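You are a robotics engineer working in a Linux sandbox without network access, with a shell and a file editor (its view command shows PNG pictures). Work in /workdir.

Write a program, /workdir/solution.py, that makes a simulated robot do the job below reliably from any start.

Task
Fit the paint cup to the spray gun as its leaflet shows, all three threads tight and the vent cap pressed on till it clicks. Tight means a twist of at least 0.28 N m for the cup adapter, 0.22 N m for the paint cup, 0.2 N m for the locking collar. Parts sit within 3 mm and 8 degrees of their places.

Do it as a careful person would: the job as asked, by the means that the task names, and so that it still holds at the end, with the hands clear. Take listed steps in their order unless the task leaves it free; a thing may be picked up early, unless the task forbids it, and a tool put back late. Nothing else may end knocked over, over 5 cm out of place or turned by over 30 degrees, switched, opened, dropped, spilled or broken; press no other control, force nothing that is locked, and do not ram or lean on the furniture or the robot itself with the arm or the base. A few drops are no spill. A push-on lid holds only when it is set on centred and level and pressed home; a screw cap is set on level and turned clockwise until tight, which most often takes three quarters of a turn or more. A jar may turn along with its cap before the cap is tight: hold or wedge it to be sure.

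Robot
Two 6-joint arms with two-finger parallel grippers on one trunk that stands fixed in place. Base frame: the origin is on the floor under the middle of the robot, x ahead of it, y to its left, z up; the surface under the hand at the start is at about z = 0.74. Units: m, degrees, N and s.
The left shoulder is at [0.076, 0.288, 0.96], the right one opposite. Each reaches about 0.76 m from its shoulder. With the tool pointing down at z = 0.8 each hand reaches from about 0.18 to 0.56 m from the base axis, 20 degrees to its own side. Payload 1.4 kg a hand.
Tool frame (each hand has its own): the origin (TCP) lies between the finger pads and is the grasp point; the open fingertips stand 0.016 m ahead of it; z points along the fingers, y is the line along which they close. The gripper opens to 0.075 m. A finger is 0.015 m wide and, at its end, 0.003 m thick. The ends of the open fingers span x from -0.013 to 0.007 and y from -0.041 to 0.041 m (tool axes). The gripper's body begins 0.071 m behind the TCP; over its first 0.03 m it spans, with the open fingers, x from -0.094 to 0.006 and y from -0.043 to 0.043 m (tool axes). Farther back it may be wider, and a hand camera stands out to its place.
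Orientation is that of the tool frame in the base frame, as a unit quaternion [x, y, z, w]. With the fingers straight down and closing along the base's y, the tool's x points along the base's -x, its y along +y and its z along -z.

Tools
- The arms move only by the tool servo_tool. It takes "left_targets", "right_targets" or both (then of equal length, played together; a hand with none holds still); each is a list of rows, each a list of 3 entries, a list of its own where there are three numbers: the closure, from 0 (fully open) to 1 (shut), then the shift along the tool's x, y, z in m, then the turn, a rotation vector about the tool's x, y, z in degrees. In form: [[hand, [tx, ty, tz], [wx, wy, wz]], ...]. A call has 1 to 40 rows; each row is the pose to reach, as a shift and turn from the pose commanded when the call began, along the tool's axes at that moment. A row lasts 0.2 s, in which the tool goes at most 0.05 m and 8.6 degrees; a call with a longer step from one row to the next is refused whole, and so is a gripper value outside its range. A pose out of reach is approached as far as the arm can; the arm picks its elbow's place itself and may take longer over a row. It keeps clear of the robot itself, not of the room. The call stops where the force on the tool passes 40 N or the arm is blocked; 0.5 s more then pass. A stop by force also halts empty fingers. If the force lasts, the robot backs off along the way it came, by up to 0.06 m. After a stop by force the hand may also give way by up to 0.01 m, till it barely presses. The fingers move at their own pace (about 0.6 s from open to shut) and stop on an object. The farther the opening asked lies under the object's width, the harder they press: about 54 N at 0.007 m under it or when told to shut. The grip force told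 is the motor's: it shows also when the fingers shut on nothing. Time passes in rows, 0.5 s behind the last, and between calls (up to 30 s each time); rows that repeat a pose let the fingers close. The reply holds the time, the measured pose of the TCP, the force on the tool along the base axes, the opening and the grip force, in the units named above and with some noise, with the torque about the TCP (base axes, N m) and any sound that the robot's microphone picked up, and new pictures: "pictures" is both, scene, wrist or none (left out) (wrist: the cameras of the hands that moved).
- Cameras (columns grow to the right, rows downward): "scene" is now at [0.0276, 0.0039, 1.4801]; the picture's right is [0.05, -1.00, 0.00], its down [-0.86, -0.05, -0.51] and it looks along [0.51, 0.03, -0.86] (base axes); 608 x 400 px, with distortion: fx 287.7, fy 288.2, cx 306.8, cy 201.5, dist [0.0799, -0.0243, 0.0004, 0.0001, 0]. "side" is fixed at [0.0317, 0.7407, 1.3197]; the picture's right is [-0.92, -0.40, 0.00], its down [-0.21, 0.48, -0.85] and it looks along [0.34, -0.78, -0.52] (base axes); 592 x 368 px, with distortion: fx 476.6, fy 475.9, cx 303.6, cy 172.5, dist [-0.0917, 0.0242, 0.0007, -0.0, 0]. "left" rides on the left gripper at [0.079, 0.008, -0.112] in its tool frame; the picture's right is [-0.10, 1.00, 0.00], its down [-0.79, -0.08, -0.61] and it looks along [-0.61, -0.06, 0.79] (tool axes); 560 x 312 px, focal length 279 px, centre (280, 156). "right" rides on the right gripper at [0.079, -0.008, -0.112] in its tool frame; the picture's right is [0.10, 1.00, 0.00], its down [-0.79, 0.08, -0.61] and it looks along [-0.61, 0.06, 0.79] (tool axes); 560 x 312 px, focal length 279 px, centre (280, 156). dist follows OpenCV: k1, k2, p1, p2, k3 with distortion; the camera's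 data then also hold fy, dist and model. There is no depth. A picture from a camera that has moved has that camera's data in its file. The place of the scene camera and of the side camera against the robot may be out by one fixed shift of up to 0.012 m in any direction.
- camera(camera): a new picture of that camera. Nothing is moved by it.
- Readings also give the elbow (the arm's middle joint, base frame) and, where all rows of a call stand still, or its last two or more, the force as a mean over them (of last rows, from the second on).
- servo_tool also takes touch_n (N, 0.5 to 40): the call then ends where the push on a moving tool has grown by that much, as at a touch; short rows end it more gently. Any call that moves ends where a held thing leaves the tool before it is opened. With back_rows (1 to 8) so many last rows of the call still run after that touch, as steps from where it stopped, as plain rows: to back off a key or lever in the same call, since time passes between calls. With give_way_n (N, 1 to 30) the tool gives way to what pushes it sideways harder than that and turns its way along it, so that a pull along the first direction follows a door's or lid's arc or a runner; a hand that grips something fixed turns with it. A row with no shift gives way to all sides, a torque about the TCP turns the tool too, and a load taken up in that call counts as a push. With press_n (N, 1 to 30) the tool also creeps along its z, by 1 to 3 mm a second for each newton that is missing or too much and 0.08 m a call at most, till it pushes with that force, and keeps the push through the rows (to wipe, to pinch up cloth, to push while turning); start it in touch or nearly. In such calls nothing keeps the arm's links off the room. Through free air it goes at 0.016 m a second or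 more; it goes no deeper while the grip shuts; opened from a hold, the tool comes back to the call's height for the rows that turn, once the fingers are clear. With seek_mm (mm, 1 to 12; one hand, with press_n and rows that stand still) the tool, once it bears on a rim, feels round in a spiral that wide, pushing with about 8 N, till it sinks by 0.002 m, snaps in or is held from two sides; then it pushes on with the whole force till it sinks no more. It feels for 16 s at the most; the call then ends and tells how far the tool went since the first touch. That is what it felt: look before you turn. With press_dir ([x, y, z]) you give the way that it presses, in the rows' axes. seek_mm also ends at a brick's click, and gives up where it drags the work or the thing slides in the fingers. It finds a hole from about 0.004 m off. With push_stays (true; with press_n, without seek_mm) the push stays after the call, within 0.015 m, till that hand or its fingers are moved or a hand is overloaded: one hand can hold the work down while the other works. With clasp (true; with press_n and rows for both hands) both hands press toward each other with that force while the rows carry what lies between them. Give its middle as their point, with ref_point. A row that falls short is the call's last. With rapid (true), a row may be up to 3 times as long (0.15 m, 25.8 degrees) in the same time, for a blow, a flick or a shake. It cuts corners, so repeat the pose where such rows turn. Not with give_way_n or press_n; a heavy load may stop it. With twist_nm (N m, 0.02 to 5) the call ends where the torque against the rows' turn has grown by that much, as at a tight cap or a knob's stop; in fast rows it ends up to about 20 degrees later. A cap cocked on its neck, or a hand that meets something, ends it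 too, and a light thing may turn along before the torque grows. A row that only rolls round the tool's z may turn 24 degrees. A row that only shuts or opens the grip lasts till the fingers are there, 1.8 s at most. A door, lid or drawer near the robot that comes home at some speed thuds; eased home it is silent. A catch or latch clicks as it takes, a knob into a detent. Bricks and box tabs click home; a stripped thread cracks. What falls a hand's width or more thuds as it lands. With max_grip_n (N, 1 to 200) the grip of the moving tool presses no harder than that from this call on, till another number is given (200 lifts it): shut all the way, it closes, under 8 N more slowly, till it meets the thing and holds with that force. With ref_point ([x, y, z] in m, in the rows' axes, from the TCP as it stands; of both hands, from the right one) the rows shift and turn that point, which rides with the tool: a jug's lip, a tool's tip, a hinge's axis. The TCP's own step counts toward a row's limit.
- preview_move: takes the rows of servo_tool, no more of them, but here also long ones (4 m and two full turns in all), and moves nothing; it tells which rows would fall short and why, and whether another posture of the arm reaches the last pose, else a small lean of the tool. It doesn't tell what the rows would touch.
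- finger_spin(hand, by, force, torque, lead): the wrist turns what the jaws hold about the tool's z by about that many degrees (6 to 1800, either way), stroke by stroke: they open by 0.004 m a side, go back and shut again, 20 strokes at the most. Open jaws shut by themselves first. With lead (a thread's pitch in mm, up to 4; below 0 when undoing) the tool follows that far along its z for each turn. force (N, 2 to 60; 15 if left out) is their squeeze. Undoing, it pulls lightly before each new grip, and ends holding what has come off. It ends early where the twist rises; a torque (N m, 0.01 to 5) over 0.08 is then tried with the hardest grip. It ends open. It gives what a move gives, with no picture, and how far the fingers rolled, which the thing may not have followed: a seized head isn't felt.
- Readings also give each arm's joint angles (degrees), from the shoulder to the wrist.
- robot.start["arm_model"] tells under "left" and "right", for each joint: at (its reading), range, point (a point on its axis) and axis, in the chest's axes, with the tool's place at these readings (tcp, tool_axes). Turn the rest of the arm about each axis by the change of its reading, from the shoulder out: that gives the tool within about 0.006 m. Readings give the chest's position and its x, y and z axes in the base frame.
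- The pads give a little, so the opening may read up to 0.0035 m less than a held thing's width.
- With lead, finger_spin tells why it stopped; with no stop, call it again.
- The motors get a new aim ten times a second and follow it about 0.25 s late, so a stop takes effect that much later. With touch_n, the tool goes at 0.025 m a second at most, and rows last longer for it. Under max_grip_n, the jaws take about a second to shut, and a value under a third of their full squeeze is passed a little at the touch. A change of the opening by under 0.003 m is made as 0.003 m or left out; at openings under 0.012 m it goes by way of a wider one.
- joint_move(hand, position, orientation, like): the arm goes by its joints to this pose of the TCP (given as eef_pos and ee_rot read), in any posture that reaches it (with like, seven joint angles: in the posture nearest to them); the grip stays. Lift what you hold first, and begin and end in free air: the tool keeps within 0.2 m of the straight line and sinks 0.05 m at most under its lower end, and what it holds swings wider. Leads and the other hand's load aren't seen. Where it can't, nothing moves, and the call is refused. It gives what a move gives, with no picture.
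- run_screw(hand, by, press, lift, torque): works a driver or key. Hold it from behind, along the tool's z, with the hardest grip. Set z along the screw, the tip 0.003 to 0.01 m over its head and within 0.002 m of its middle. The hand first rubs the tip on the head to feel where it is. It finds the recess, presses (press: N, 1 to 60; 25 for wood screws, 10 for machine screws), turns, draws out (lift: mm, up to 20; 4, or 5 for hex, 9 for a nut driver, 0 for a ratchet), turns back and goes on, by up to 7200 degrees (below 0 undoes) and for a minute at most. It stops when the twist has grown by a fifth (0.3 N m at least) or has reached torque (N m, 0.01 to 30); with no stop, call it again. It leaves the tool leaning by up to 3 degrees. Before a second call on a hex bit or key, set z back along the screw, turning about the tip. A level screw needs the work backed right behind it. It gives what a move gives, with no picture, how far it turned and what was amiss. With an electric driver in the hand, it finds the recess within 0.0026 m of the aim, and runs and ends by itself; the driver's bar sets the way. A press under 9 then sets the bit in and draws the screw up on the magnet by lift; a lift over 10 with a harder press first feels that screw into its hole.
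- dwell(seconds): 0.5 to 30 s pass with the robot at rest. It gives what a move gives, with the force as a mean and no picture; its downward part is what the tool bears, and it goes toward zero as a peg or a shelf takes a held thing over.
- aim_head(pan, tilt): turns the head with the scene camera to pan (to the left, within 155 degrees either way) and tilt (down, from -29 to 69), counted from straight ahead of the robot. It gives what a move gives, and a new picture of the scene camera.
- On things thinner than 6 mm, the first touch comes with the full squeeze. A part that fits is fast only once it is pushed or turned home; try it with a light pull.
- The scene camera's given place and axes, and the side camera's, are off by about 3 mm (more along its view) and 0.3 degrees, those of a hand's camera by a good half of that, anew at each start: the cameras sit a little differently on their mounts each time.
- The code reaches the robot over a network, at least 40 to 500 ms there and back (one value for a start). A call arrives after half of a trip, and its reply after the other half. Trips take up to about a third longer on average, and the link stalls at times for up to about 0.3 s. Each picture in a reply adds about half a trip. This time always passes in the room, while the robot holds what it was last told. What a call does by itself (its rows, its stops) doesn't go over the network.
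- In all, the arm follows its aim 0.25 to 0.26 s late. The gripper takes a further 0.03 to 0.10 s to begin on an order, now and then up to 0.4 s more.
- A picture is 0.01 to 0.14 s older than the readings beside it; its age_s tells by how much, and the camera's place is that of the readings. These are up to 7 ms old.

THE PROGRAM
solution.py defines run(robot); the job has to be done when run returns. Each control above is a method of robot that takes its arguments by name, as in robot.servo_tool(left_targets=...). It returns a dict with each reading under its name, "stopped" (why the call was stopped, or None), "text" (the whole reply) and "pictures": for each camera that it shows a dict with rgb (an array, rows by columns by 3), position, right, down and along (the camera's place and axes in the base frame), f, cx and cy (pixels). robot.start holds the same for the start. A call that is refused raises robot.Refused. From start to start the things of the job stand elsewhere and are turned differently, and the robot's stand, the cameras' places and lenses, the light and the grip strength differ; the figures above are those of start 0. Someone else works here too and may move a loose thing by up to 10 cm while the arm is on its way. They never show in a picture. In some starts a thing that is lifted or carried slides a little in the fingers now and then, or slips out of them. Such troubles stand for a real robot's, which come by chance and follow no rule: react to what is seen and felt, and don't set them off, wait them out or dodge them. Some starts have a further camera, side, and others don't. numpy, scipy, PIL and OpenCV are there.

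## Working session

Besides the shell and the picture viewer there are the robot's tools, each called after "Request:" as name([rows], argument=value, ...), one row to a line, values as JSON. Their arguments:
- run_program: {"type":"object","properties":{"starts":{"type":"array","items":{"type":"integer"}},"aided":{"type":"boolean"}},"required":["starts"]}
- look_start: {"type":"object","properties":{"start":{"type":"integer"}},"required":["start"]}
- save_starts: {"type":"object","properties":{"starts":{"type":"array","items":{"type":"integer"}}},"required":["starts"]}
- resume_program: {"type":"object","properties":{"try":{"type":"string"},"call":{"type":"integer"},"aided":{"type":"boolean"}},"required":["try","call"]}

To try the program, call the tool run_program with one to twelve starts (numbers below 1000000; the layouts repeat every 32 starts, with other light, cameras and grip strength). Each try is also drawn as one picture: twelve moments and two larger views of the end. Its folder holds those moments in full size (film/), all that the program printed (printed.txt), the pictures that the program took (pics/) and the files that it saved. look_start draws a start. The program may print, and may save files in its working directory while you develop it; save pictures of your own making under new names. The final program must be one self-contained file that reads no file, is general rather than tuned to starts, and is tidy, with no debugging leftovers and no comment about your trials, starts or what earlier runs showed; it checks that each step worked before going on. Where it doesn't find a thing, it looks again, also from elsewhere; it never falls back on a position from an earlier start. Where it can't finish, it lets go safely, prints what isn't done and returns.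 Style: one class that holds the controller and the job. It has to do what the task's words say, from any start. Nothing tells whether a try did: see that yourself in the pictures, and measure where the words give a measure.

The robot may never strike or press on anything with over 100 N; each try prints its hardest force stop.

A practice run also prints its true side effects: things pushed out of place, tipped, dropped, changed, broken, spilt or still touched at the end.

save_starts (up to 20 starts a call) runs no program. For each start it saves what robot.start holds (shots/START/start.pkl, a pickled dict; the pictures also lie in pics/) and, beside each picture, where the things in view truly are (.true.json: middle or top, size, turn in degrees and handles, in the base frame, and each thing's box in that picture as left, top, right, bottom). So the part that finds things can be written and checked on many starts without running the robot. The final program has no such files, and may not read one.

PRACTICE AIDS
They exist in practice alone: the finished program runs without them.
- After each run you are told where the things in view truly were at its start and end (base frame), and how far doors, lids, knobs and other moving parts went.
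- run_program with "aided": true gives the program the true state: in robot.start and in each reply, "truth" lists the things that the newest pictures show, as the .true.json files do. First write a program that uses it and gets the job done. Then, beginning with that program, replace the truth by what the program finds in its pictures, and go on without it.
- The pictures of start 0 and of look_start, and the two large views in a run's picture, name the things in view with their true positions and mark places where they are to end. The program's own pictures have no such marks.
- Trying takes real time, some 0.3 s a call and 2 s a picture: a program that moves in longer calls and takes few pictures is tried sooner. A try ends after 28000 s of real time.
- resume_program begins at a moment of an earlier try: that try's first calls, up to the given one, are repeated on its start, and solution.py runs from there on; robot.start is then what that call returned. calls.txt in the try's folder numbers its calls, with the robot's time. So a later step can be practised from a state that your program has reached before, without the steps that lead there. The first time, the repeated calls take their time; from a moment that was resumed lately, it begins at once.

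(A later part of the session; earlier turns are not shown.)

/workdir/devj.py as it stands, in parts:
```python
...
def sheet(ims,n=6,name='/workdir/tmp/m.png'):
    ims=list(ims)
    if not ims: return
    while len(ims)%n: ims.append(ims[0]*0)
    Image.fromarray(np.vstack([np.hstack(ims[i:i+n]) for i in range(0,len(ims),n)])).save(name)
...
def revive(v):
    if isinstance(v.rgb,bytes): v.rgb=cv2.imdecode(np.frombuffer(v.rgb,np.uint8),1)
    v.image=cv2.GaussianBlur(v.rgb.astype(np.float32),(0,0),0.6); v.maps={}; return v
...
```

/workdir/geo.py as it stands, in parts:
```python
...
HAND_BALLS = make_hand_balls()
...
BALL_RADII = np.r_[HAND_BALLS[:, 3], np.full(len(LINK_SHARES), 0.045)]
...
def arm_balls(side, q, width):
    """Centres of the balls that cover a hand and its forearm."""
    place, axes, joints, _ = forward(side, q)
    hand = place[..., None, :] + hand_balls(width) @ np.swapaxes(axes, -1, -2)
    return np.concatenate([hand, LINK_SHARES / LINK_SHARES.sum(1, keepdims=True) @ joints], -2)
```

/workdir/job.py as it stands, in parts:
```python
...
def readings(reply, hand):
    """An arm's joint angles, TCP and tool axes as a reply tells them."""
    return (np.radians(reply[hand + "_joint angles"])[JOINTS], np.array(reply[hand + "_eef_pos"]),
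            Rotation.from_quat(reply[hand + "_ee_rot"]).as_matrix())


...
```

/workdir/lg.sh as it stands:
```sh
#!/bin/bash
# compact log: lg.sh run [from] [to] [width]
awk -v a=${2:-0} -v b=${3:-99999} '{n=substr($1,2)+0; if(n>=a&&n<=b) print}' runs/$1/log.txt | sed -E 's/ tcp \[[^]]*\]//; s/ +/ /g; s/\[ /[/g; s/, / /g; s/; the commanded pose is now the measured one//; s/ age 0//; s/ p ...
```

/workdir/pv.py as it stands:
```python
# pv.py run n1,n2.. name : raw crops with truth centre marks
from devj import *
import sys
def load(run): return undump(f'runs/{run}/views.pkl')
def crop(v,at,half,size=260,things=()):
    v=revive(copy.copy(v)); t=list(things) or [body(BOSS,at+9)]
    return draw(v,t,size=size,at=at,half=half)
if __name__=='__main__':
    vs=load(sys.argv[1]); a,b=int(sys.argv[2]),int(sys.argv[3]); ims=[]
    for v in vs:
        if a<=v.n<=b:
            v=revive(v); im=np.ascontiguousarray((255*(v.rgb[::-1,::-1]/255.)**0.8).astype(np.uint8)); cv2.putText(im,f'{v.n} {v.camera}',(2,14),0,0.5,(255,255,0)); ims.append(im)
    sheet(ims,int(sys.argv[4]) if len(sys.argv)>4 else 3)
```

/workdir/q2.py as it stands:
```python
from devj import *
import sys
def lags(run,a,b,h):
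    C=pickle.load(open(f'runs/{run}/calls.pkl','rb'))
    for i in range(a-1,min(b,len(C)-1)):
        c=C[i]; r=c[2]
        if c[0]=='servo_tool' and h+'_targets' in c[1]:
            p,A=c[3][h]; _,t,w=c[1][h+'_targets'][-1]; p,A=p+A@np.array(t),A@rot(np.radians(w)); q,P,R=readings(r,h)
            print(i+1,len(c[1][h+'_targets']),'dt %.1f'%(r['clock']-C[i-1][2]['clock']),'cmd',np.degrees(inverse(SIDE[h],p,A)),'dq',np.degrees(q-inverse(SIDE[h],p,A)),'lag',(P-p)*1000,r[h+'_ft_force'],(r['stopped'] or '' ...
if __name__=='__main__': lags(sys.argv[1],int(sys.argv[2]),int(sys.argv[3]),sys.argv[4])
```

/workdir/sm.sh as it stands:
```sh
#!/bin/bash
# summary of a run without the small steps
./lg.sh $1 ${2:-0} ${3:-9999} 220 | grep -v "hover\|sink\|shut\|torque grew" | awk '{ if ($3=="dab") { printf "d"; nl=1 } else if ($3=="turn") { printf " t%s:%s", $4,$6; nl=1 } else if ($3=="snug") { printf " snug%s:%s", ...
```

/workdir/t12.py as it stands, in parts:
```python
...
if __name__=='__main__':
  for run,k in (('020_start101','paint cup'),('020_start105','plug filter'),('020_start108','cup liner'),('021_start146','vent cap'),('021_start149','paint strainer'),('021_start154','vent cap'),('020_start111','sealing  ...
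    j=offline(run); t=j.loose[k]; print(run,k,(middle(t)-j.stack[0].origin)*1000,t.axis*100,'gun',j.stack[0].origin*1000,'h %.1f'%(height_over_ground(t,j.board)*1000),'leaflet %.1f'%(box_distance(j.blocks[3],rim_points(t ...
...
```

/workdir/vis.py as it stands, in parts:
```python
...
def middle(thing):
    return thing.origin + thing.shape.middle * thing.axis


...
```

```bash
cd /workdir && python - <<'EOF'
from pv import *
vs=load('022_start2'); ims=[]
for v in vs:
    if 585<=v.n<=626:
        t=v.held['left'] or v.loose.get('cup liner')
        ims.append(crop(v,middle(t),0.055,300,[t])); cv2.putText(ims[-1],f'{v.n} {v.camera}',(2,14),0,0.5,(255,255,0))
sheet(ims,6)
EOF
python q2.py 022_start2 592 620 left | cut -c1-150; for r in 1 17 7; do awk '/==== cup liner/{p=1} /==== paint str/{p=0} p' runs/022_start$r/log.txt | sed -E 's/ tcp \[[^]]*\]//; s/ +/ /g; s/\[ /[/g; s/, / /g; s/ T \[.*//' | grep "dab\|sink\|line l" | cut -c1-120; echo; done
```

```text
592 6 dt 2.3 cmd [27.8 13.3 95.3 18.6 81.  -7.2] dq [-0.  -0.3  0.   0.3  0.5  0.4] lag [-0.3  2.3  1.1] [0.1, 0.6, -0.1] 
593 6 dt 1.8 cmd [27.7 13.4 97.  16.8 80.9 -7.2] dq [-0.  -0.3 -0.4  0.7  0.5  0.4] lag [-0.2  1.7  3. ] [0.0, -0.3, 0.1] 
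594 3 dt 1.3 cmd [27.7 13.3 97.6 16.3 80.9 -7.3] dq [ 0.  -0.1 -0.6  0.9  0.6  0.5] lag [-0.   1.4  2.8] [-1.5, -0.3, 0.2] 
595 7 dt 2.1 cmd [27.7 13.5 98.9 14.8 80.9 -7.3] dq [ 0.  -0.2 -0.5  0.1  0.8  0.5] lag [2.  0.4 5.3] [0.4, 0.2, 2.1] 
596 6 dt 1.8 cmd [ 27.7  13.5 101.2  12.5  80.9  -7.2] dq [-0.  -1.  -0.7 -0.   0.8  0.4] lag [ 3.5  0.7 13.8] [-0.3, 0.8, 4.2] 
597 1 dt 0.9 cmd [ 27.7  12.5 100.4  12.5  81.7  -6.8] dq [ 0.1 -0.2  0.3 -0.4  0.4  0.4] lag [-0.3 -0.2  0.3] [-1.3, 0.8, 0.7] 
604 1 dt 0.9 cmd [ 27.7  12.5 100.4  12.5  81.7  -6.8] dq [ 0.  -0.2  0.4 -0.4  0.3  0.4] lag [-0.3  0.1  0.4] [-0.1, -0.9, 0.3] 
605 4 dt 1.9 cmd [27.5 14.5 96.  17.6 81.3 -6.6] dq [ 0.  -0.5  0.7 -0.6  0.6  0.3] lag [-0.2  1.6  1.3] [-2.0, 0.6, 0.2] 
606 6 dt 1.9 cmd [27.6 14.9 97.9 15.4 81.4 -6.5] dq [-0.  -0.8 -0.8  0.7  0.6  0.2] lag [ 1.2  1.3 10.5] [-1.6, 1.4, 4.3] 
607 1 dt 0.8 cmd [27.6 14.  97.2 16.  81.9 -6.3] dq [-0.1 -0.1 -0.1  0.2  0.3  0.2] lag [0.1 1.1 0.8] [1.0, 0.0, 0.2] 
614 1 dt 0.9 cmd [27.6 14.  97.2 16.  81.9 -6.3] dq [-0.1 -0.1  0.   0.1  0.3  0.3] lag [0.  1.1 0.6] [1.1, -0.6, 1.0] 
615 1 dt 1.3 cmd [27.5 13.9 97.2 16.2 82.1 -6. ] dq [-0.1 -0.1  0.   0.   0.2  0.2] lag [0.5 1.2 0.4] [1.0, -1.1, 1.1] 
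616 1 dt 1.1 cmd [27.5 13.9 97.2 16.2 82.1 -6. ] dq [-0.  -0.   0.   0.   0.2  0.2] lag [-0.2  0.2  0. ] [0.6, 0.9, 0.1] 
617 4 dt 1.4 cmd [27.5 13.4 88.7 25.2 82.1 -6. ] dq [-0.1  0.4  0.2 -0.4  0.1  0.2] lag [ 1.5  0.6 -3.6] [-1.4, -0.4, -1.4] 
[521 805] line liner own 0.32 0 0.8 sup 0.65 0.49 at [-4. -0.2 54.7] lean 1.0 gun [1. 0.3] vs truth [3.1 0.1 0.1] tilt 0
[530 818] line liner own 0.36 0 0.0 sup 0.65 0.54 at [0.3 -2. 41.8] lean 0.0 gun [0.7 0.2] vs truth [2.6 0.4 0.3] tilt 0
[534 823] dab 0 part [1.1 0. 32.2] lag [-1.5 0.1 2.2] F [-0.1 0.5 0.2]
[535 825] sink 0.0 part [0.2 0.6 21.6] lag [-1.6 0.6 1.6] F [0.9 -0.8 0.5]
[536 827] sink 0.0 part [0.2 0.3 10.9] lag [-1.6 0.8 0.9] F [0.0 -0.5 -0.2]
[537 828] sink 0.0 part [-0.3 -0. 4.9] lag [-2.1 0.4 0.3] F [0.7 -0.1 0.8]
[538 829] sink 1.6 part [-0. 0.1 3.5] lag [-1.9 0.6 1.9] F [1.2 -0.7 0.2]
[539 830] sink 2.9 part [0.4 -0.5 1.8] lag [-1.5 0.2 3.2] F [-0.1 0.1 1.9]
[540 831] sink 5.7 part [0.6 -0.3 1.6] lag [-1.1 0.1 6. ] F [-0.2 -0.4 3.2]
[548 840] line liner own 0.36 0 2.4 sup 0.66 0.54 at [-0.3 1.6 2.6] lean 0.8 gun [0.8 0.1] vs truth [1.7 0.5 0.1] tilt 0
[550 843] sink 2.6 part [-0.2 0.1 2.2] lag [-1.7 0.1 3.3] F [0.6 0.0 1.9]
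[551 844] sink 5.6 part [0.4 0.7 2.2] lag [-1.3 0.7 6.2] F [-0.1 -0.1 3.4]
[559 853] line liner own 0.33 0 1.1 sup 0.65 0.56 at [-0. 0.6 2.3] lean 0.3 gun [0.8 0.1] vs truth [1.9 0.7 -0.2] tilt 0

[686 1084] line liner own 0.35 0 0.0 sup 0.70 0.52 at [-3.6 -4.9 52.3] lean 0.3 gun [0.3 -0.1] vs truth [1.2 -0.2 -0.2] 
[695 1097] line liner own 0.40 0 1.1 sup 0.68 0.58 at [1. 1.9 43.3] lean 0.7 gun [0.4 0.1] vs truth [1.1 -0.1 0.8] tilt 
[699 1103] dab 0 part [0.7 0.1 33.5] lag [-1. 0.1 0.2] F [0.4 -0.4 -0.1]
[700 1105] sink 0.0 part [-0.2 0.3 21.1] lag [-1.5 0.1 -2.3] F [0.3 -0.7 -0.4]
[701 1107] sink 0.1 part [-0.2 0.1 11.2] lag [-1.5 0.1 -2.2] F [0.4 -1.2 -0.4]
[702 1108] sink 1.1 part [-0. -0.3 6.6] lag [-1.5 -0.4 -1.2] F [0.8 0.2 -0.1]
[703 1109] sink 1.1 part [-0.2 -0.5 3.3] lag [-1.7 -0.6 -1.1] F [2.0 -1.5 1.5]
[704 1110] sink 2.0 part [0.3 -0.7 1.2] lag [-1.3 -1. -0.3] F [-0.1 0.1 0.9]
[705 1111] sink 4.7 part [0.7 -1. 0.9] lag [-0.9 -1.6 2.5] F [0.1 0.7 2.2]
[706 1112] sink 7.4 part [0.9 -0.8 0.6] lag [-0.6 -1.8 5.4] F [-0.2 -0.2 2.3]
[707 1113] sink 10.5 part [0.9 -0.9 0.7] lag [-0.4 -2. 8.5] F [0.4 0.0 3.3]
[715 1123] line liner own 0.38 0 0.0 sup 0.68 0.60 at [0.9 0.7 1.2] lean 1.2 gun [0.5 -0.1] vs truth [1.3 -0.1 -0.4] til

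[601 982] line liner own 0.41 0 1.4 sup 0.62 0.49 at [1.7 -1.5 49.8] lean 0.5 gun [-0. 0.5] vs truth [0.7 0.4 0.2] tilt 
[605 989] dab 0 part [0.3 -0.7 33.4] lag [-0.9 -0.8 0.7] F [1.4 -1.7 1.7]
[606 991] sink 8.8 part [1.6 0.1 32.2] lag [-0.1 0. 9.7] F [0.4 0.0 5.7]
[614 1002] line liner own 0.34 0 0.0 sup 0.64 0.48 at [0.2 -0.8 32.9] lean 1.3 gun [0.3 0.2] vs truth [1.2 0.8 -0.6] til
[616 1006] sink 0.0 part [-0. 0.6 22.4] lag [-1.7 -0.1 0.4] F [1.1 -0.4 0.4]
[617 1007] sink 1.0 part [0.2 0.5 13.4] lag [-1.4 0.2 1.4] F [0.4 0.0 -0.6]
[618 1009] sink 2.0 part [0.3 -0.7 7.7] lag [-1.5 -1. 2.4] F [-0.3 -0.1 -0.4]
[619 1010] sink 0.0 part [-0. 0.3 1.5] lag [-1.3 -0.6 0. ] F [0.4 -0.4 0.9]
[620 1011] sink 2.3 part [-0.2 -0.9 0.8] lag [-1.8 -1.7 2.3] F [2.6 -1.8 1.0]
[621 1012] sink 4.7 part [1.5 0.4 0.2] lag [-0.3 -0.9 4.7] F [0.5 -0.3 3.7]
[629 1022] line liner own 0.33 0 0.0 sup 0.66 0.55 at [1.2 -0.7 0.4] lean 0.2 gun [0.1 0.2] vs truth [1.3 0.5 -0.1] tilt
```

View /workdir/tmp/m.png

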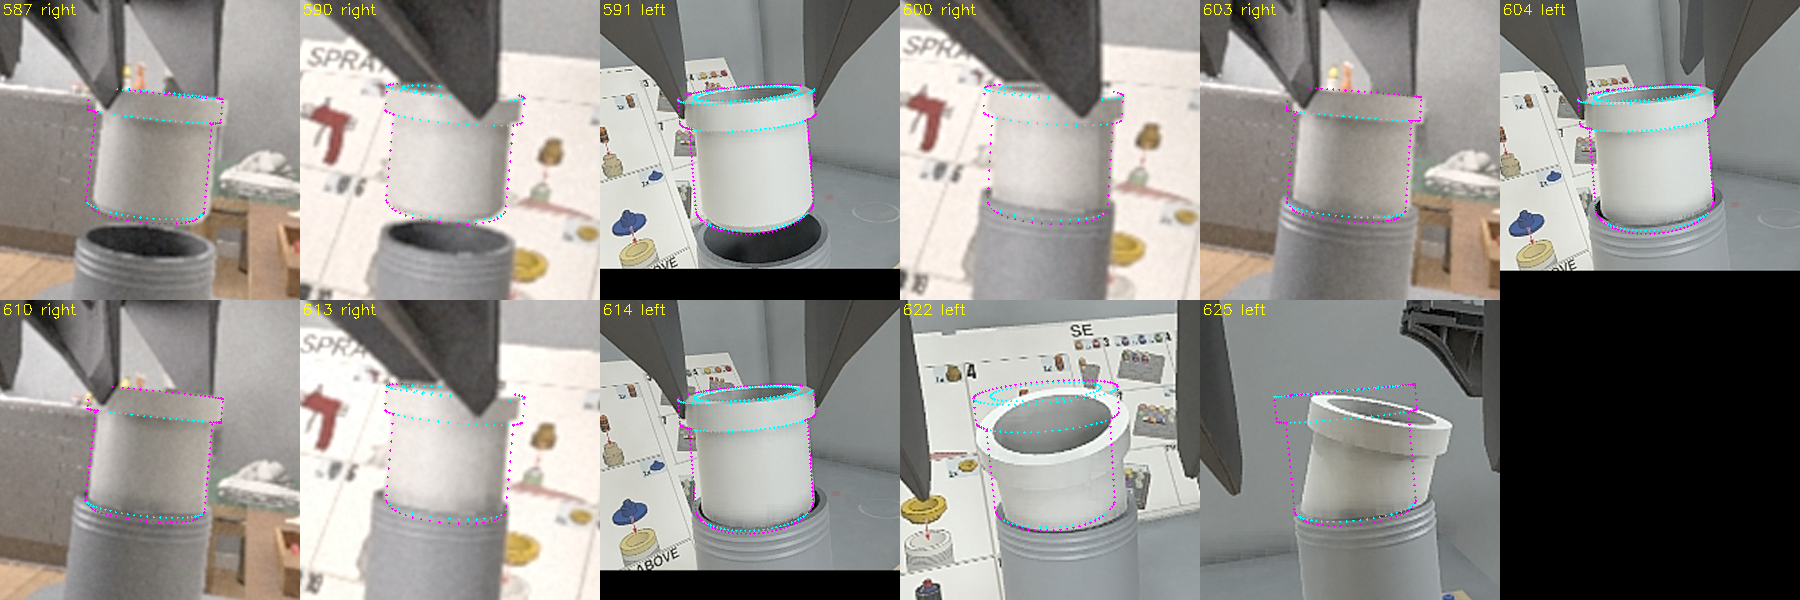

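```bash
cd /workdir && ./lg.sh 022_start1 570 612 170; ./lg.sh 022_start7 695 725 170; python q2.py 022_start1 578 590 left | cut -c1-150
```

```text
[570 867] inspect liner 0.69 sup 0.65 0.75 at [-0.6 -0.5 0.2] lean 0.6 gun [0.6 -0.2] vs truth [1.3 -0.6 0.7] tilt 0
[570 867] ==== paint strainer real 1314
[576 874] close strainer 0.42 [-149.4 -58.9 -103. ] tilt 1 vs truth [-1.4 -0.9 3. ] tilt 0
[576 874] gone cap 0.01
[576 874] gone strainer 0.32
[584 890] close cap 0.40 [-123.2 -201.3 -104.7] tilt 3 vs truth [-1.2 2.7 2.3] tilt 0
[584 890] plan strainer left pitch -20 level 15.7 contact 7.0 cost 2.5 z [-24. 27.5 -93.1] 
[589 900] sight 0.54 sup 0.52 moved [-0.3 0.5 3.5] own [8.7 -20. -179. ]
[590 901] > left hand out of reach approached as far as the arm can: row 3 (row 3: the arm would meet the robot's body; short by 0.009 m and 0.0 degrees)
[591 902] > left hand out of reach approached as far as the arm can: row 1 (row 1: the arm would meet the robot's body; short by 0.013 m and 1.0 degrees)
[592 903] > left hand out of reach approached as far as the arm can: row 1 (row 1: the arm would meet the robot's body; short by 0.013 m and 1.0 degrees)
[593 904] > left hand out of reach approached as far as the arm can: row 1 (row 1: the arm would meet the robot's body; short by 0.013 m and 1.0 degrees)
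[594 908] shut lag [-0.1 1.3 -2.3] F [-0.9 -0.6 0.0] T [0.02 -0.01 0.01] w 0.0 0.0
[595 909] SETBACK the fingers missed the paint strainer
[602 918] close strainer 0.44 [-149.2 -59.3 -102.8] tilt 1 vs truth [-1.2 -1.3 3.2] tilt 0
[602 918] gone cap 0.00
[602 918] gone strainer 0.32
[610 934] close cap 0.43 [-123.9 -198.8 -106.6] tilt 2 vs truth [-1.9 5.2 0.4] tilt 0
[610 934] plan strainer left pitch -20 level 15.7 contact 7.0 cost 2.5 z [-24.2 27.1 -93.2] 
[695 1115] inspect strainer 0.90 sup 0.51 0.75 at [-0.1 -1. -0.2] lean 0.8 gun [0.2 -0.2] vs truth [0.3 -1.3 0.5] tilt 0
[695 1115] ==== cup lid real 1655
[703 1126] close lid 0.80 [-128.6 -330.3 -97.9] tilt 1 vs truth [-3.6 2.7 2.1] tilt 0
[703 1126] plan lid left pitch 50 level 20.7 contact 8.5 cost 2.0 z [26.5 -72.4 -63.6] 
[708 1139] sight 0.37 sup 0.35 moved [0.2 -0.5 -0.1] own [42. -132.7 -52.9]
[712 1145] shut lag [1.3 -2.7 5.2] F [0.3 0.9 0.3] T [0.03 -0.01 0.01] w 0.0 0.1
[713 1146] SETBACK the fingers missed the cup lid
[722 1161] close lid 0.75 [-126.6 -343.8 -98.4] tilt 0 vs truth [-2.6 2.2 1.6] tilt 0
[722 1161] plan lid left pitch 50 level 20.7 contact 8.5 cost 2.0 z [26.4 -72.2 -63.9] 
578 14 dt 5.7 cmd [ -5.6  -7.6 110.7  67.9  90.8  -8.1] dq [ 0.1 -0.6  0.5  0.8  0.6  0.9] lag [-5.7 -0.1  0.2] [-0.6, -0.7, -0.5] 
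588 19 dt 4.8 cmd [58.6 46.4 87.7 67.9 88.7  5.4] dq [-0.  -0.5 -0.4  0.5 -0.5  0.7] lag [-0.8 -1.9  4.1] [0.5, -0.3, 0.5] 
589 1 dt 0.8 cmd [58.6 46.4 87.7 67.9 88.7  5.4] dq [-0.  -0.5 -0.3  0.6 -0.5  0.7] lag [-1.2 -1.5  3.9] [-1.2, -0.2, 0.4] 
590 4 dt 1.3 cmd [58.7 48.  91.3 62.4 88.6  4.5] dq [ 0.  -1.  -1.4  2.5 -0.4  1.4] lag [-0.6 -3.6 12.3] [0.0, 0.1, -0.5] 
```

```bash
cd /workdir && ./sm.sh 022_start17 1 1026 135 | grep -v "sight\|plan \|^$" | cut -c1-420
```

```text
[56 68] inlet [446. 2.7 858.9] sup 0.56 708 {'left': array([-0.1 -0.5 -0.2 6.4 -0.5 4. ]) 'right': array([0.1 -0.5 -0.3 2.3 2.6 -1.5])}
[56 68] spot collar 0.80 [86.8 -166.8 -97.5] tilt 1 vs truth [-1.2 0.2 -1.5] tilt 0
[56 68] spot lid 0.78 [59.4 -254.7 -100.5] tilt 1 vs truth [-2.6 0.3 -0.5] tilt 0
[56 68] spot strainer 0.81 [93.9 -17.8 -107.2] tilt 0 vs truth [-1.1 0.2 -1.2] tilt 0
[56 68] spot ring 0.82 [-10.3 84.8 -111.6] tilt 0 vs truth [0.7 -0.2 -1.6] tilt 0
[56 68] spot cap 0.82 [-159.1 -61.3 -114.4] tilt 2 vs truth [0.9 1.7 1.6] tilt 0
[56 68] spot adapter 0.70 [98.9 192.5 -101.8] tilt 0 vs truth [-1.1 -1.5 -0.8] tilt 0
[56 68] spot filter 0.65 [41.7 44.8 -102.2] tilt 11 vs truth [-0.3 -1.2 -0.2] tilt 0
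[56 68] spot liner 0.64 [-84.4 61.1 -89.9] tilt 1 vs truth [-0.4 0.1 2.1] tilt 0
[56 68] spot cup 0.77 [-77.8 -119.3 -82.3] tilt 1 vs truth [-0.8 0.7 0.7] tilt 0
[56 68] later cap 0.0 25
[56 68] ==== sealing ring real 202
[62 106] close ring 0.86 [-9.6 83.5 -112.7] tilt 1 vs truth [1.4 -1.5 -2.7] tilt 0
[76 136] > stopped in row 17 (left hand): the arm was blocked (arm near the other arm)
[76 136] SETBACK the right arm was stopped on its way: stopped in row 17 (left hand): the arm was blocked (arm near the other arm)
[98 169] inspect ring 0.10 sup 0.54 0.34 at [-0. -0.1 -0.9] lean 2.9 gun [-0.2 -0.2] vs truth [62.2 -262.1 113.1] tilt 0
[104 178] close ring 0.89 [-63.1 262.6 -108.3] tilt 1 vs truth [-1.1 0.6 1.7] tilt 0
[123 208] line ring own 0.47 0 2.7 sup 0.62 0.70 at [-1.3 -0.2 35.2] lean 1.0 gun [0.3 0.1] vs truth [-0.1 -0.1 0.2] tilt 1
d
[140 231] line ring own 0.55 0 0.8 sup 0.56 0.66 at [-0.1 -0. 0.2] lean 0.5 gun [0.2 -0.1] vs truth [0.9 -1.1 0.2] tilt 2
[151 246] inspect ring 0.73 sup 0.57 0.69 at [-0.2 0.1 0.1] lean 0.5 gun [0.1 -0.1] vs truth [-0.1 -1. 0.1] tilt 0
[151 246] ==== cup adapter real 448
[157 256] close adapter 0.77 [97.7 196.9 -99.4] tilt 0 vs truth [-2.3 1.9 1.6] tilt 0
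[157 256] gone cup 0.34
[174 281] line adapter own 0.55 0 1.1 sup 0.67 0.69 at [-1.4 0.8 19. ] lean 1.4 gun [0.2 0.1] vs truth [1. -1. -0.1] tilt 1
d
[186 299] line adapter own 0.58 0 0.0 sup 0.70 0.66 at [0.1 -0.4 2.9] lean 0.6 gun [-0.1 0.4] vs truth [1.2 -0.3 -0.1] tilt 1
[197 316] inspect adapter 0.71 sup 0.65 0.66 at [0.1 -0. 3.2] lean 1.0 gun [0. 0.] vs truth [0.3 -0.2 0.2] tilt 0
[197 316] turning left pitch 10 level 9.1 arc 200.0
 t200:0.04 t399:0.04 t599:0.02 t799:0.03 t999:0.04 t1080:-0.01 snugF:0.07 t1100:-0.07 snugT:0.10 T2.5:0.12 T5.8:0.22 T8.6:0.25 T10.9:0.30 T12.3:0.32 T13.2:0.34 T15.3:0.35 T16.7:0.33 T18.1:0.33 T19.1:0.34 T20.6:0.32 T22.5:0.28 T25.3:0.27 T27.2:0.25 T29.7:0.25 T31.6:0.19 T34.8:0.35 T36.4:0.38 T37.9:0.34 T39.2:0.34 T40.7:0.36 T41.6:0.34 T43.1:0.39 T44.7:0.40
[330 533] inspect adapter 0.64 sup 0.69 0.66 at [0.4 0.1 0.3] lean 0.6 gun [0.2 -0. ] vs truth [0.5 -0.1 0.3] tilt 0
[330 533] ==== plug filter real 839
[336 541] close filter 0.76 [39.4 47.4 -99.2] tilt 1 vs truth [-2.6 1.4 2.8] tilt 0
[336 541] gone lid 0.40
[355 573] line filter own 0.52 0 1.4 sup 0.56 0.52 at [1.2 -0.3 23.8] lean 0.9 gun [0.2 0.1] vs truth [1.6 -2.3 -0.2] tilt 1
dddddddddd
[376 609] line filter own 0.53 0 0.0 sup 0.62 0.55 at [-3.5 2.2 17.7] lean 1.7 gun [0.4 -0. ] vs truth [-0.5 0.2 -0.3] tilt 2
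[385 619] line filter own 0.52 0 1.8 sup 0.64 0.57 at [-0.3 -4.4 23.5] lean 1.9 gun [0.4 0. ] vs truth [-0.1 -1. 0.5] tilt 1
[394 629] line filter own 0.52 -8 1.7 sup 0.52 0.59 at [-1.4 -0. 19.5] lean 6.9 gun [0.4 0. ] vs truth [0.3 0.5 -0.6] tilt 1
[403 639] line filter own 0.51 0 1.1 sup 0.56 0.56 at [0.8 4.5 15.3] lean 1.9 gun [0.4 0. ] vs truth [-0.6 0.3 -0.7] tilt 6
[412 648] line filter own 0.54 0 0.0 sup 0.60 0.56 at [1.3 -2.8 20.5] lean 0.3 gun [0.2 0.1] vs truth [0.6 -1.6 0.5] tilt 7
d
[425 664] PREVIEW right hand would fall short: row 9 (row 9: the arm would meet the other arm; short by 0.003 m and 1.0 degrees; no cle
[426 664] PREVIEW right hand would fall short: row 9 (row 9: the arm would meet the other arm; short by 0.003 m and 1.0 degrees; no cle
[427 664] PREVIEW right hand would fall short: row 9 (row 9: the arm would meet the other arm; short by 0.003 m and 1.0 degrees; no cle
[431 668] line filter own 0.52 0 0.0 sup 0.59 0.53 at [-1.8 0.4 -4. ] lean 0.7 gun [0.2 0. ] vs truth [-1.8 0.3 -4. ] tilt 7
[442 686] inspect filter 0.51 sup 0.66 0.60 at [1.2 -0.5 0.1] lean 2.6 gun [0.5 -0.4] vs truth [0.2 -1.3 0.1] tilt 0
[442 686] ==== paint cup real 1036
[450 697] close cup 0.12 [-73.5 -94.3 -79.8] tilt 42 vs truth [7.5 -44.3 3.2] tilt 0
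[459 711] spot cup 0.68 [-83.7 -47.3 -79.9] tilt 0 vs truth [-2.7 2.7 3.1] tilt 0
[465 724] close cup 0.65 [-84.1 -46.8 -79.4] tilt 0 vs truth [-3.1 3.2 3.6] tilt 0
[465 724] gone liner 0.37
[484 756] line cup own 0.49 0 3.0 sup 0.66 0.62 at [0.1 -7. 37. ] lean 0.3 gun [0.6 0.2] vs truth [0.1 -0.9 -0. ] tilt 0
[493 769] line cup own 0.52 0 0.8 sup 0.67 0.65 at [0.5 1.7 26.4] lean 1.2 gun [0.8 0. ] vs truth [-0.1 -0.8 -0.6] tilt 1
dddddddddd
[516 810] line cup own 0.53 0 0.0 sup 0.67 0.65 at [0.4 1.5 16.2] lean 0.5 gun [0.5 -0. ] vs truth [-0.1 -0.3 0.2] tilt 1
dddddddddd
[538 849] line cup own 0.54 0 0.0 sup 0.66 0.64 at [-0.5 1.3 17.1] lean 0.1 gun [0.5 -0. ] vs truth [0.1 -0.7 0.1] tilt 0
ddd
[555 875] line cup own 0.55 0 0.0 sup 0.65 0.65 at [-0.5 0.4 3.9] lean 0.4 gun [0.5 -0.3] vs truth [0.3 -0.8 -0.1] tilt 0
[566 890] inspect cup 0.64 sup 0.67 0.65 at [-0.4 0.1 3.5] lean 0.5 gun [0.5 -0.2] vs truth [0.3 -0.3 -0.5] tilt 0
[566 890] turning left pitch 20 level 34.0 arc 140.0
 t139:0.08 t278:0.11 t418:0.11 t558:0.07 t698:0.08 t706:-0.17 snugF:0.12 t709:-0.13 snugT:0.15 T2.3:0.22 T4.5:0.32 T6.1:0.28 T7.6:0.32 T9.1:0.32 T11.0:0.30 T12.7:0.30 T14.1:0.25 T15.8:0.40
[663 1045] inspect cup 0.64 sup 0.69 0.62 at [-0.4 -0.1 -0.1] lean 0.6 gun [0.3 -0.2] vs truth [0.2 -1.3 -0.1] tilt 0
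[663 1045] ==== cup liner real 1596
[669 1053] close liner 0.75 [-84.5 58.8 -90.9] tilt 0 vs truth [-0.5 -2.2 1.1] tilt 0
[686 1084] line liner own 0.35 0 0.0 sup 0.70 0.52 at [-3.6 -4.9 52.3] lean 0.3 gun [0.3 -0.1] vs truth [1.2 -0.2 -0.2] tilt 0
[695 1097] line liner own 0.40 0 1.1 sup 0.68 0.58 at [1. 1.9 43.3] lean 0.7 gun [0.4 0.1] vs truth [1.1 -0.1 0.8] tilt 0
d
[715 1123] line liner own 0.38 0 0.0 sup 0.68 0.60 at [0.9 0.7 1.2] lean 1.2 gun [0.5 -0.1] vs truth [1.3 -0.1 -0.4] tilt 1
[726 1138] inspect liner 0.61 sup 0.65 0.79 at [-0.5 -0. 0.4] lean 0.3 gun [0.2 -0.3] vs truth [-0.1 -1.4 0.9] tilt 0
[726 1138] ==== paint strainer real 1730
[734 1152] close strainer 0.87 [93.7 -18. -105.8] tilt 1 vs truth [-1.3 -0. 0.2] tilt 0
[755 1187] line strainer own 0.44 0 3.6 sup 0.73 0.67 at [-3.2 -5.2 21.8] lean 0.8 gun [0.3 0.1] vs truth [0.6 -0.9 0.5] tilt 1
[764 1199] line strainer own 0.52 0 0.0 sup 0.71 0.67 at [1.3 2.2 18.4] lean 0.3 gun [0.5 0.1] vs truth [1.4 -0.6 0.1] tilt 0
d
[780 1223] line strainer own 0.65 0 0.8 sup 0.65 0.76 at [1.2 -0.2 5.4] lean 3.0 gun [0.9 0. ] vs truth [-0.6 0.1 0.1] tilt 3
[793 1239] line strainer own 0.67 0 0.0 sup 0.70 0.67 at [1.6 -1.1 0.5] lean 0.6 gun [1. -0.2] vs truth [1.2 -1.3 -0.8] tilt 1
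[804 1254] inspect strainer 0.90 sup 0.61 0.81 at [0.2 0.2 0.1] lean 0.6 gun [1.3 -0.3] vs truth [1.3 -0.3 0.8] tilt 0
[804 1254] ==== cup lid real 1924
[812 1266] close lid 0.77 [58.2 -253.1 -97.3] tilt 1 vs truth [-3.8 1.9 2.7] tilt 0
[830 1299] line lid own 0.47 0 2.7 sup 0.69 0.63 at [2.3 -1.2 18.6] lean 1.1 gun [0.7 -0.2] vs truth [0.2 -0.8 0.3] tilt 1
dd
[847 1323] line lid own 0.56 0 0.0 sup 0.68 0.61 at [1.2 0.8 0.3] lean 0.6 gun [0.4 -0.4] vs truth [-0.2 -1. 0. ] tilt 1
[858 1338] inspect lid 0.81 sup 0.68 0.72 at [-0.3 0.2 0. ] lean 0.3 gun [0.3 0.1] vs truth [-0.6 -0.7 0.7] tilt 0
[858 1338] ==== locking collar real 2040
[866 1351] close collar 0.72 [84.5 -166.8 -94.8] tilt 1 vs truth [-3.5 0.2 1.2] tilt 0
[883 1381] line collar own 0.61 0 2.5 sup 0.67 0.73 at [0.6 -5.2 67.5] lean 0.7 gun [0.1 -0.2] vs truth [-1. -1.8 0.5] tilt 0
[892 1394] line collar own 0.60 0 2.0 sup 0.71 0.73 at [-1.4 1. 57. ] lean 0.3 gun [0.4 0.1] vs truth [-0.3 -0.7 0. ] tilt 0
ddd
[912 1423] line collar own 0.58 0 1.1 sup 0.60 0.71 at [0.1 -0.3 6. ] lean 0.5 gun [0.2 -0.2] vs truth [0.6 -1.5 0. ] tilt 0
[923 1438] inspect collar 0.83 sup 0.63 0.76 at [0.3 -0.1 5.8] lean 0.3 gun [0.4 -0.1] vs truth [1. -1.3 -0.2] tilt 0
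[923 1438] turning left pitch 25 level 12.4 arc 130.0
 t130:0.02 t259:0.05 t389:0.08 t519:0.07 t649:0.08 t707:-0.13 snugT:0.11 T2.6:0.20 T4.7:0.23 T6.6:0.25 T7.8:0.29 T8.9:0.26 T10.7:0.25 T12.4:0.25 T13.9:0.24 T15.8:0.28 T17.3:0.25 T18.4:0.36
[1025 1598] inspect collar 0.81 sup 0.63 0.77 at [0.1 -0. -0.3] lean 0.4 gun [0.9 -0.2] vs truth [1.3 -1.3 -0.3] tilt 0
[1025 1598] ==== vent cap real 2485
```

```bash
cd /workdir && python - <<'EOF'
from pv import *
vs=load('022_start7'); ims=[]
for v in vs:
    if 700<=v.n<=728:
        t=v.held['left'] or v.loose.get('cup lid')
        ims.append(crop(v,middle(t),0.045,330,[t])); cv2.putText(ims[-1],f'{v.n} {v.camera}',(2,14),0,0.5,(255,255,0))
sheet(ims,6)
C=pickle.load(open('runs/022_start1/calls.pkl','rb'))
for i in (588,589,590,591,592):
    q,p,R=readings(C[i][2],'left'); b=arm_balls(1,q,0.072); d=np.linalg.norm(np.maximum(b[:,::2]-[0.16,0.89],0),axis=-1)-BALL_RADII; k=np.argsort(d)[:1]; print(i,p*1000,d[k]*1000,k,b[k]*1000,len(HAND_BALLS), 'links',(b[len(HAND_BALLS):]*1000).round())if i==590 else print(i,p*1000,d[k]*1000,k,b[k]*1000)
EOF
./lg.sh 022_start7 722 735 170
```

```text
588 [207.4  39.2 812.3] [10.4] [14] [[172.3  23.2 804.5]]
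589 [204.9  43.  795.5] [7.6] [14] [[169.4  27.2 787.3]]
590 [204.8  42.9 795.6] [7.6] [14] [[169.4  27.2 787.3]] 117 links [[ 273.  -51.  968.]
 [ 280.  -63. 1002.]
 [ 258.  -26. 1030.]
 [ 237.   10. 1057.]
 [ 215.   46. 1085.]
 [ 193.   82. 1112.]
 [ 171.  118. 1140.]]
591 [204.8  42.9 795.5] [7.6] [14] [[169.4  27.2 787.3]]
592 [204.8  42.9 795.5] [7.6] [14] [[169.4  27.2 787.3]]
[722 1161] close lid 0.75 [-126.6 -343.8 -98.4] tilt 0 vs truth [-2.6 2.2 1.6] tilt 0
[722 1161] plan lid left pitch 50 level 20.7 contact 8.5 cost 2.0 z [26.4 -72.2 -63.9] 
[727 1173] sight 0.40 sup 0.32 moved [0.4 -1.1 -1.2] own [41.8 -137.3 -52.9]
[732 1179] shut lag [2.3 -2.8 1.2] F [0.0 -0.1 0.5] T [0.01 0.0 0.03] w 0.0208 25.4
```

View /workdir/tmp/m.png

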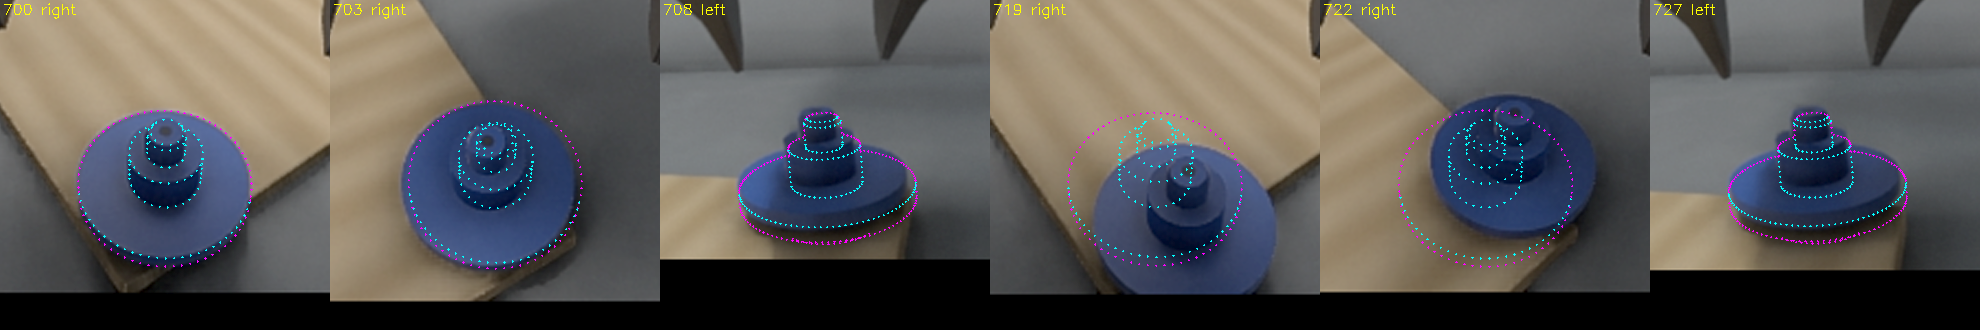

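```bash
cd /workdir && python - <<'EOF'
from pv import *
C=pickle.load(open('runs/022_start1/calls.pkl','rb'))
for i in range(612,622):
    q,p,R=readings(C[i][2],'left'); b=arm_balls(1,q,C[i][2]['left_grip_width']); d=np.linalg.norm(np.maximum(b[:,::2]-[0.16,0.89],0),axis=-1)-BALL_RADII; k=np.argsort(d)[:1]; print(i,p*1000,d[k]*1000,k,b[k]*1000,C[i][2]['left_grip_width'])
EOF
for r in 1 7 2 4 31; do echo "#### $r"; ./sm.sh 022_start$r 1 $( [ $r = 1 ] && echo 888 || ( [ $r = 7 ] && echo 927 || ( [ $r = 2 ] && echo 567 || echo 355 ))) 125 | grep "^ t\|^d\|GOAL\|SETB\|gone\|later\|turning\|close cup" | tr '\n' ' ' | sed -E 's/ t[0-9]+:[-0-9.]+//g; s/ vs truth[^]]*\]//g' | cut -c1-2300; echo; done
```

```text
612 [294.2 329.7 979.6] [150.] [14] [[290.4 321.  967.9]] 0.0148
613 [208.6  41.  807.8] [11.3] [14] [[173.1  25.7 800. ]] 0.0714
614 [208.7  41.1 807.8] [11.8] [14] [[173.6  25.9 800. ]] 0.0714
615 [204.5  46.1 787.2] [7.8] [14] [[169.6  30.7 779.1]] 0.0714
616 [205.3  45.6 783.2] [8.7] [14] [[170.5  30.1 774.9]] 0.0714
617 [204.6  45.7 782. ] [7.9] [14] [[169.7  29.9 774. ]] 0.0714
618 [204.5  45.7 781.9] [8.5] [104] [[183.5  -8.9 849.2]] 0.0505
619 [203.9  46.9 783.3] [7.8] [104] [[182.8  -7.9 850. ]] 0.0505
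620 [209.7  39.8 823.2] [13.5] [104] [[188.5 -14.8 889.6]] 0.0505
621 [209.7  39.8 823.2] [13.5] [104] [[188.5 -14.8 889.6]] 0.0505
#### 1
[56 62] later strainer 0.0 34 d d [157 234] turning left pitch 0 level 8.0 arc 200.0  snugF:0.09 snugF:0.10 snugF:0.06 snugT:0.14 T2.4:0.16 T5.7:0.34 T6.7:0.27 T9.3:0.29 T11.0:0.31 T12.0:0.35 T13.7:0.33 T14.7:0.33 T16.6:0.38 T18.1:0.43 dddddddddd d [347 535] close cup 0.65 [70.1 -7.1 -82.9] tilt 1 tilt 0 dddddddddd ddddd [414 641] turning left pitch 0 level 49.3 arc 200.0  snugT:0.15 T2.1:0.28 T3.2:0.26 T4.6:0.22 T6.3:0.27 T8.0:0.28 T9.5:0.24 T11.0:0.27 T12.9:0.29 T14.5:0.24 T16.0:0.27 T17.3:0.29 T19.2:0.29 T20.3:0.32 T21.1:0.33 T22.6:0.43 d [576 874] gone cap 0.01 [576 874] gone strainer 0.32 [595 909] SETBACK the fingers missed the paint strainer [602 918] gone cap 0.00 [602 918] gone strainer 0.32 d d dd [796 1194] turning left pitch 5 level 10.6 arc 200.0  snugT:0.12 T2.4:0.23 T3.7:0.19 T6.0:0.22 T7.8:0.23 T9.1:0.25 T10.5:0.23 T12.0:0.28 T13.5:0.28 T15.3:0.26 T16.6:0.24 T18.0:0.25 T19.2:0.22 T21.2:0.26 T22.6:0.27 T23.9:0.30 T24.8:0.34 

#### 7
[68 110] close cup 0.35 [165.3 136.4 -102. ] tilt 90 tilt 90 [83 160] close cup 0.40 [165.5 137.7 -101.7] tilt 91 tilt 90 d [139 242] gone filter 0.35 [139 242] gone cup 0.37 d [182 314] turning left pitch 0 level 8.0 arc 200.0  snugF:0.08 snugF:0.04 snugF:0.07 snugF:0.05 snugF:0.04 snugT:0.10 T2.2:0.17 T5.6:0.16 T9.3:0.21 T12.5:0.22 T15.3:0.27 T17.0:0.32 T18.9:0.31 T19.8:0.34 T20.9:0.34 T22.7:0.35 T24.6:0.36 T25.9:0.35 T27.5:0.34 T28.8:0.39 T29.8:0.41 dd [364 594] close cup 0.37 [161.8 138.4 -99.9] tilt 91 tilt 90 [379 638] close cup 0.49 [161.6 138.1 -99.1] tilt 91 tilt 90 [379 638] gone cup 0.40 [379 638] plan cup left pitch 110 level 32.6 contact 15.0 cost 7.8 z [32.3 -4.1 -94.6] GOAL [-86.5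 283.3 -86.4] [0. 100. 0.] [406 684] close cup 0.66 [-83.5 286.2 -84.5] tilt 90 tilt 90 dddddddddd ddd [476 797] turning left pitch 0 level 36.3 arc 200.0  snugT:0.10 T2.1:0.23 T3.8:0.17 T6.7:0.21 T8.2:0.19 T10.5:0.23 T12.5:0.25 T14.2:0.25 T15.3:0.22 T17.4:0.25 T19.1:0.26 T20.2:0.27 T21.7:0.28 T23.1:0.24 T24.8:0.25 T26.0:0.30 T27.3:0.29 T29.1:0.29 T30.0:0.34 d d [713 1146] SETBACK the fingers missed the cup lid d d [842 1338] turning left pitch 5 level 10.6 arc 200.0  snugF:0.07 snugT:0.17 T1.9:0.22 T3.9:0.26 T5.3:0.24 T7.1:0.29 T8.9:0.29 T10.2:0.27 T12.0:0.31 T12.9:0.27 T14.4:0.36 

#### 2
[62 106] close cup 0.53 [140. -167.4 -101. ] tilt 91 tilt 90 d d [183 287] turning left pitch 15 level 9.6 arc 135.0  snugF:0.08 snugT:0.13 T2.6:0.26 T4.1:0.20 T7.4:0.29 T9.6:0.26 T11.3:0.23 T14.4:0.24 T17.3:0.27 T19.0:0.34 T20.6:0.31 T22.1:0.31 T23.7:0.33 T25.2:0.33 T26.5:0.37 T28.0:0.34 T29.3:0.37 T30.7:0.43 dd [382 592] close cup 0.50 [135.7 -166.7 -98.1] tilt 91 tilt 90 [382 592] plan cup right pitch 120 level 29.3 contact 14.5 cost 8.4 z [50.3 -4.7 -86.3] GOAL [-89.1 -163.2 -85.5] [70.7 -70.7 [410 638] close cup 0.75 [-85.9 -162.7 -84. ] tilt 91 tilt 90 dddddd [468 728] turning left pitch 20 level 34.0 arc 110.0  snugF:0.08 snugT:0.13 T2.7:0.12 T5.8:0.33 T7.2:0.24 T9.5:0.33 T10.6:0.30 T12.3:0.28 T13.9:0.32 T15.4:0.31 T17.4:0.30 T18.9:0.29 T20.1:0.36 T21.5:0.43 

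#### 4
d [114 214] gone filter 0.30 d [158 292] turning left pitch 10 level 9.1 arc 160.0  snugF:0.03 snugT:0.07 T2.1:0.21 T4.5:0.29 T6.2:0.29 T7.6:0.29 T9.0:0.30 T11.2:0.29 T12.7:0.32 T13.3:0.33 T15.4:0.31 T16.9:0.30 T18.4:0.31 T19.8:0.34 T21.3:0.34 T23.1:0.30 T23.9:0.32 T25.3:0.33 T27.1:0.31 T28.5:0.31 T30.4:0.28 T32.4:0.18 T35.5:0.25 T37.8:0.24 T39.8:0.28 T41.7:0.41 dd 

#### 31
d [124 194] gone filter 0.32 d [177 274] turning left pitch 0 level 8.0 arc 200.0  snugF:0.05 snugF:0.09 snugT:0.11 T1.9:0.22 T4.6:0.21 T7.7:0.25 T9.5:0.31 T11.0:0.24 T13.8:0.33 T15.2:0.33 T16.7:0.31 T17.9:0.34 T19.3:0.36 T20.9:0.35 T22.5:0.36 T23.8:0.35 T25.3:0.41 [298 464] gone cup 0.40 dddddddddd 
```

```bash
cd /workdir && python - <<'EOF'
from pv import *
ims=[]
for run,a,b in (('022_start1',572,584),('022_start7',360,379),('022_start4',438,442)):
  for v in load(run):
    if a<=v.n<=b and len(ims)<16 and not (364<v.n<374):
        v=revive(v); im=np.ascontiguousarray(v.rgb[::-1,::-1]); cv2.putText(im,f'{run[4:]} {v.n} {v.camera}',(2,14),0,0.5,(255,255,0)); ims.append(cv2.resize(im,None,fx=0.8,fy=0.8,interpolation=cv2.INTER_AREA))
sheet(ims,4)
EOF
```

```text
(no output)
```

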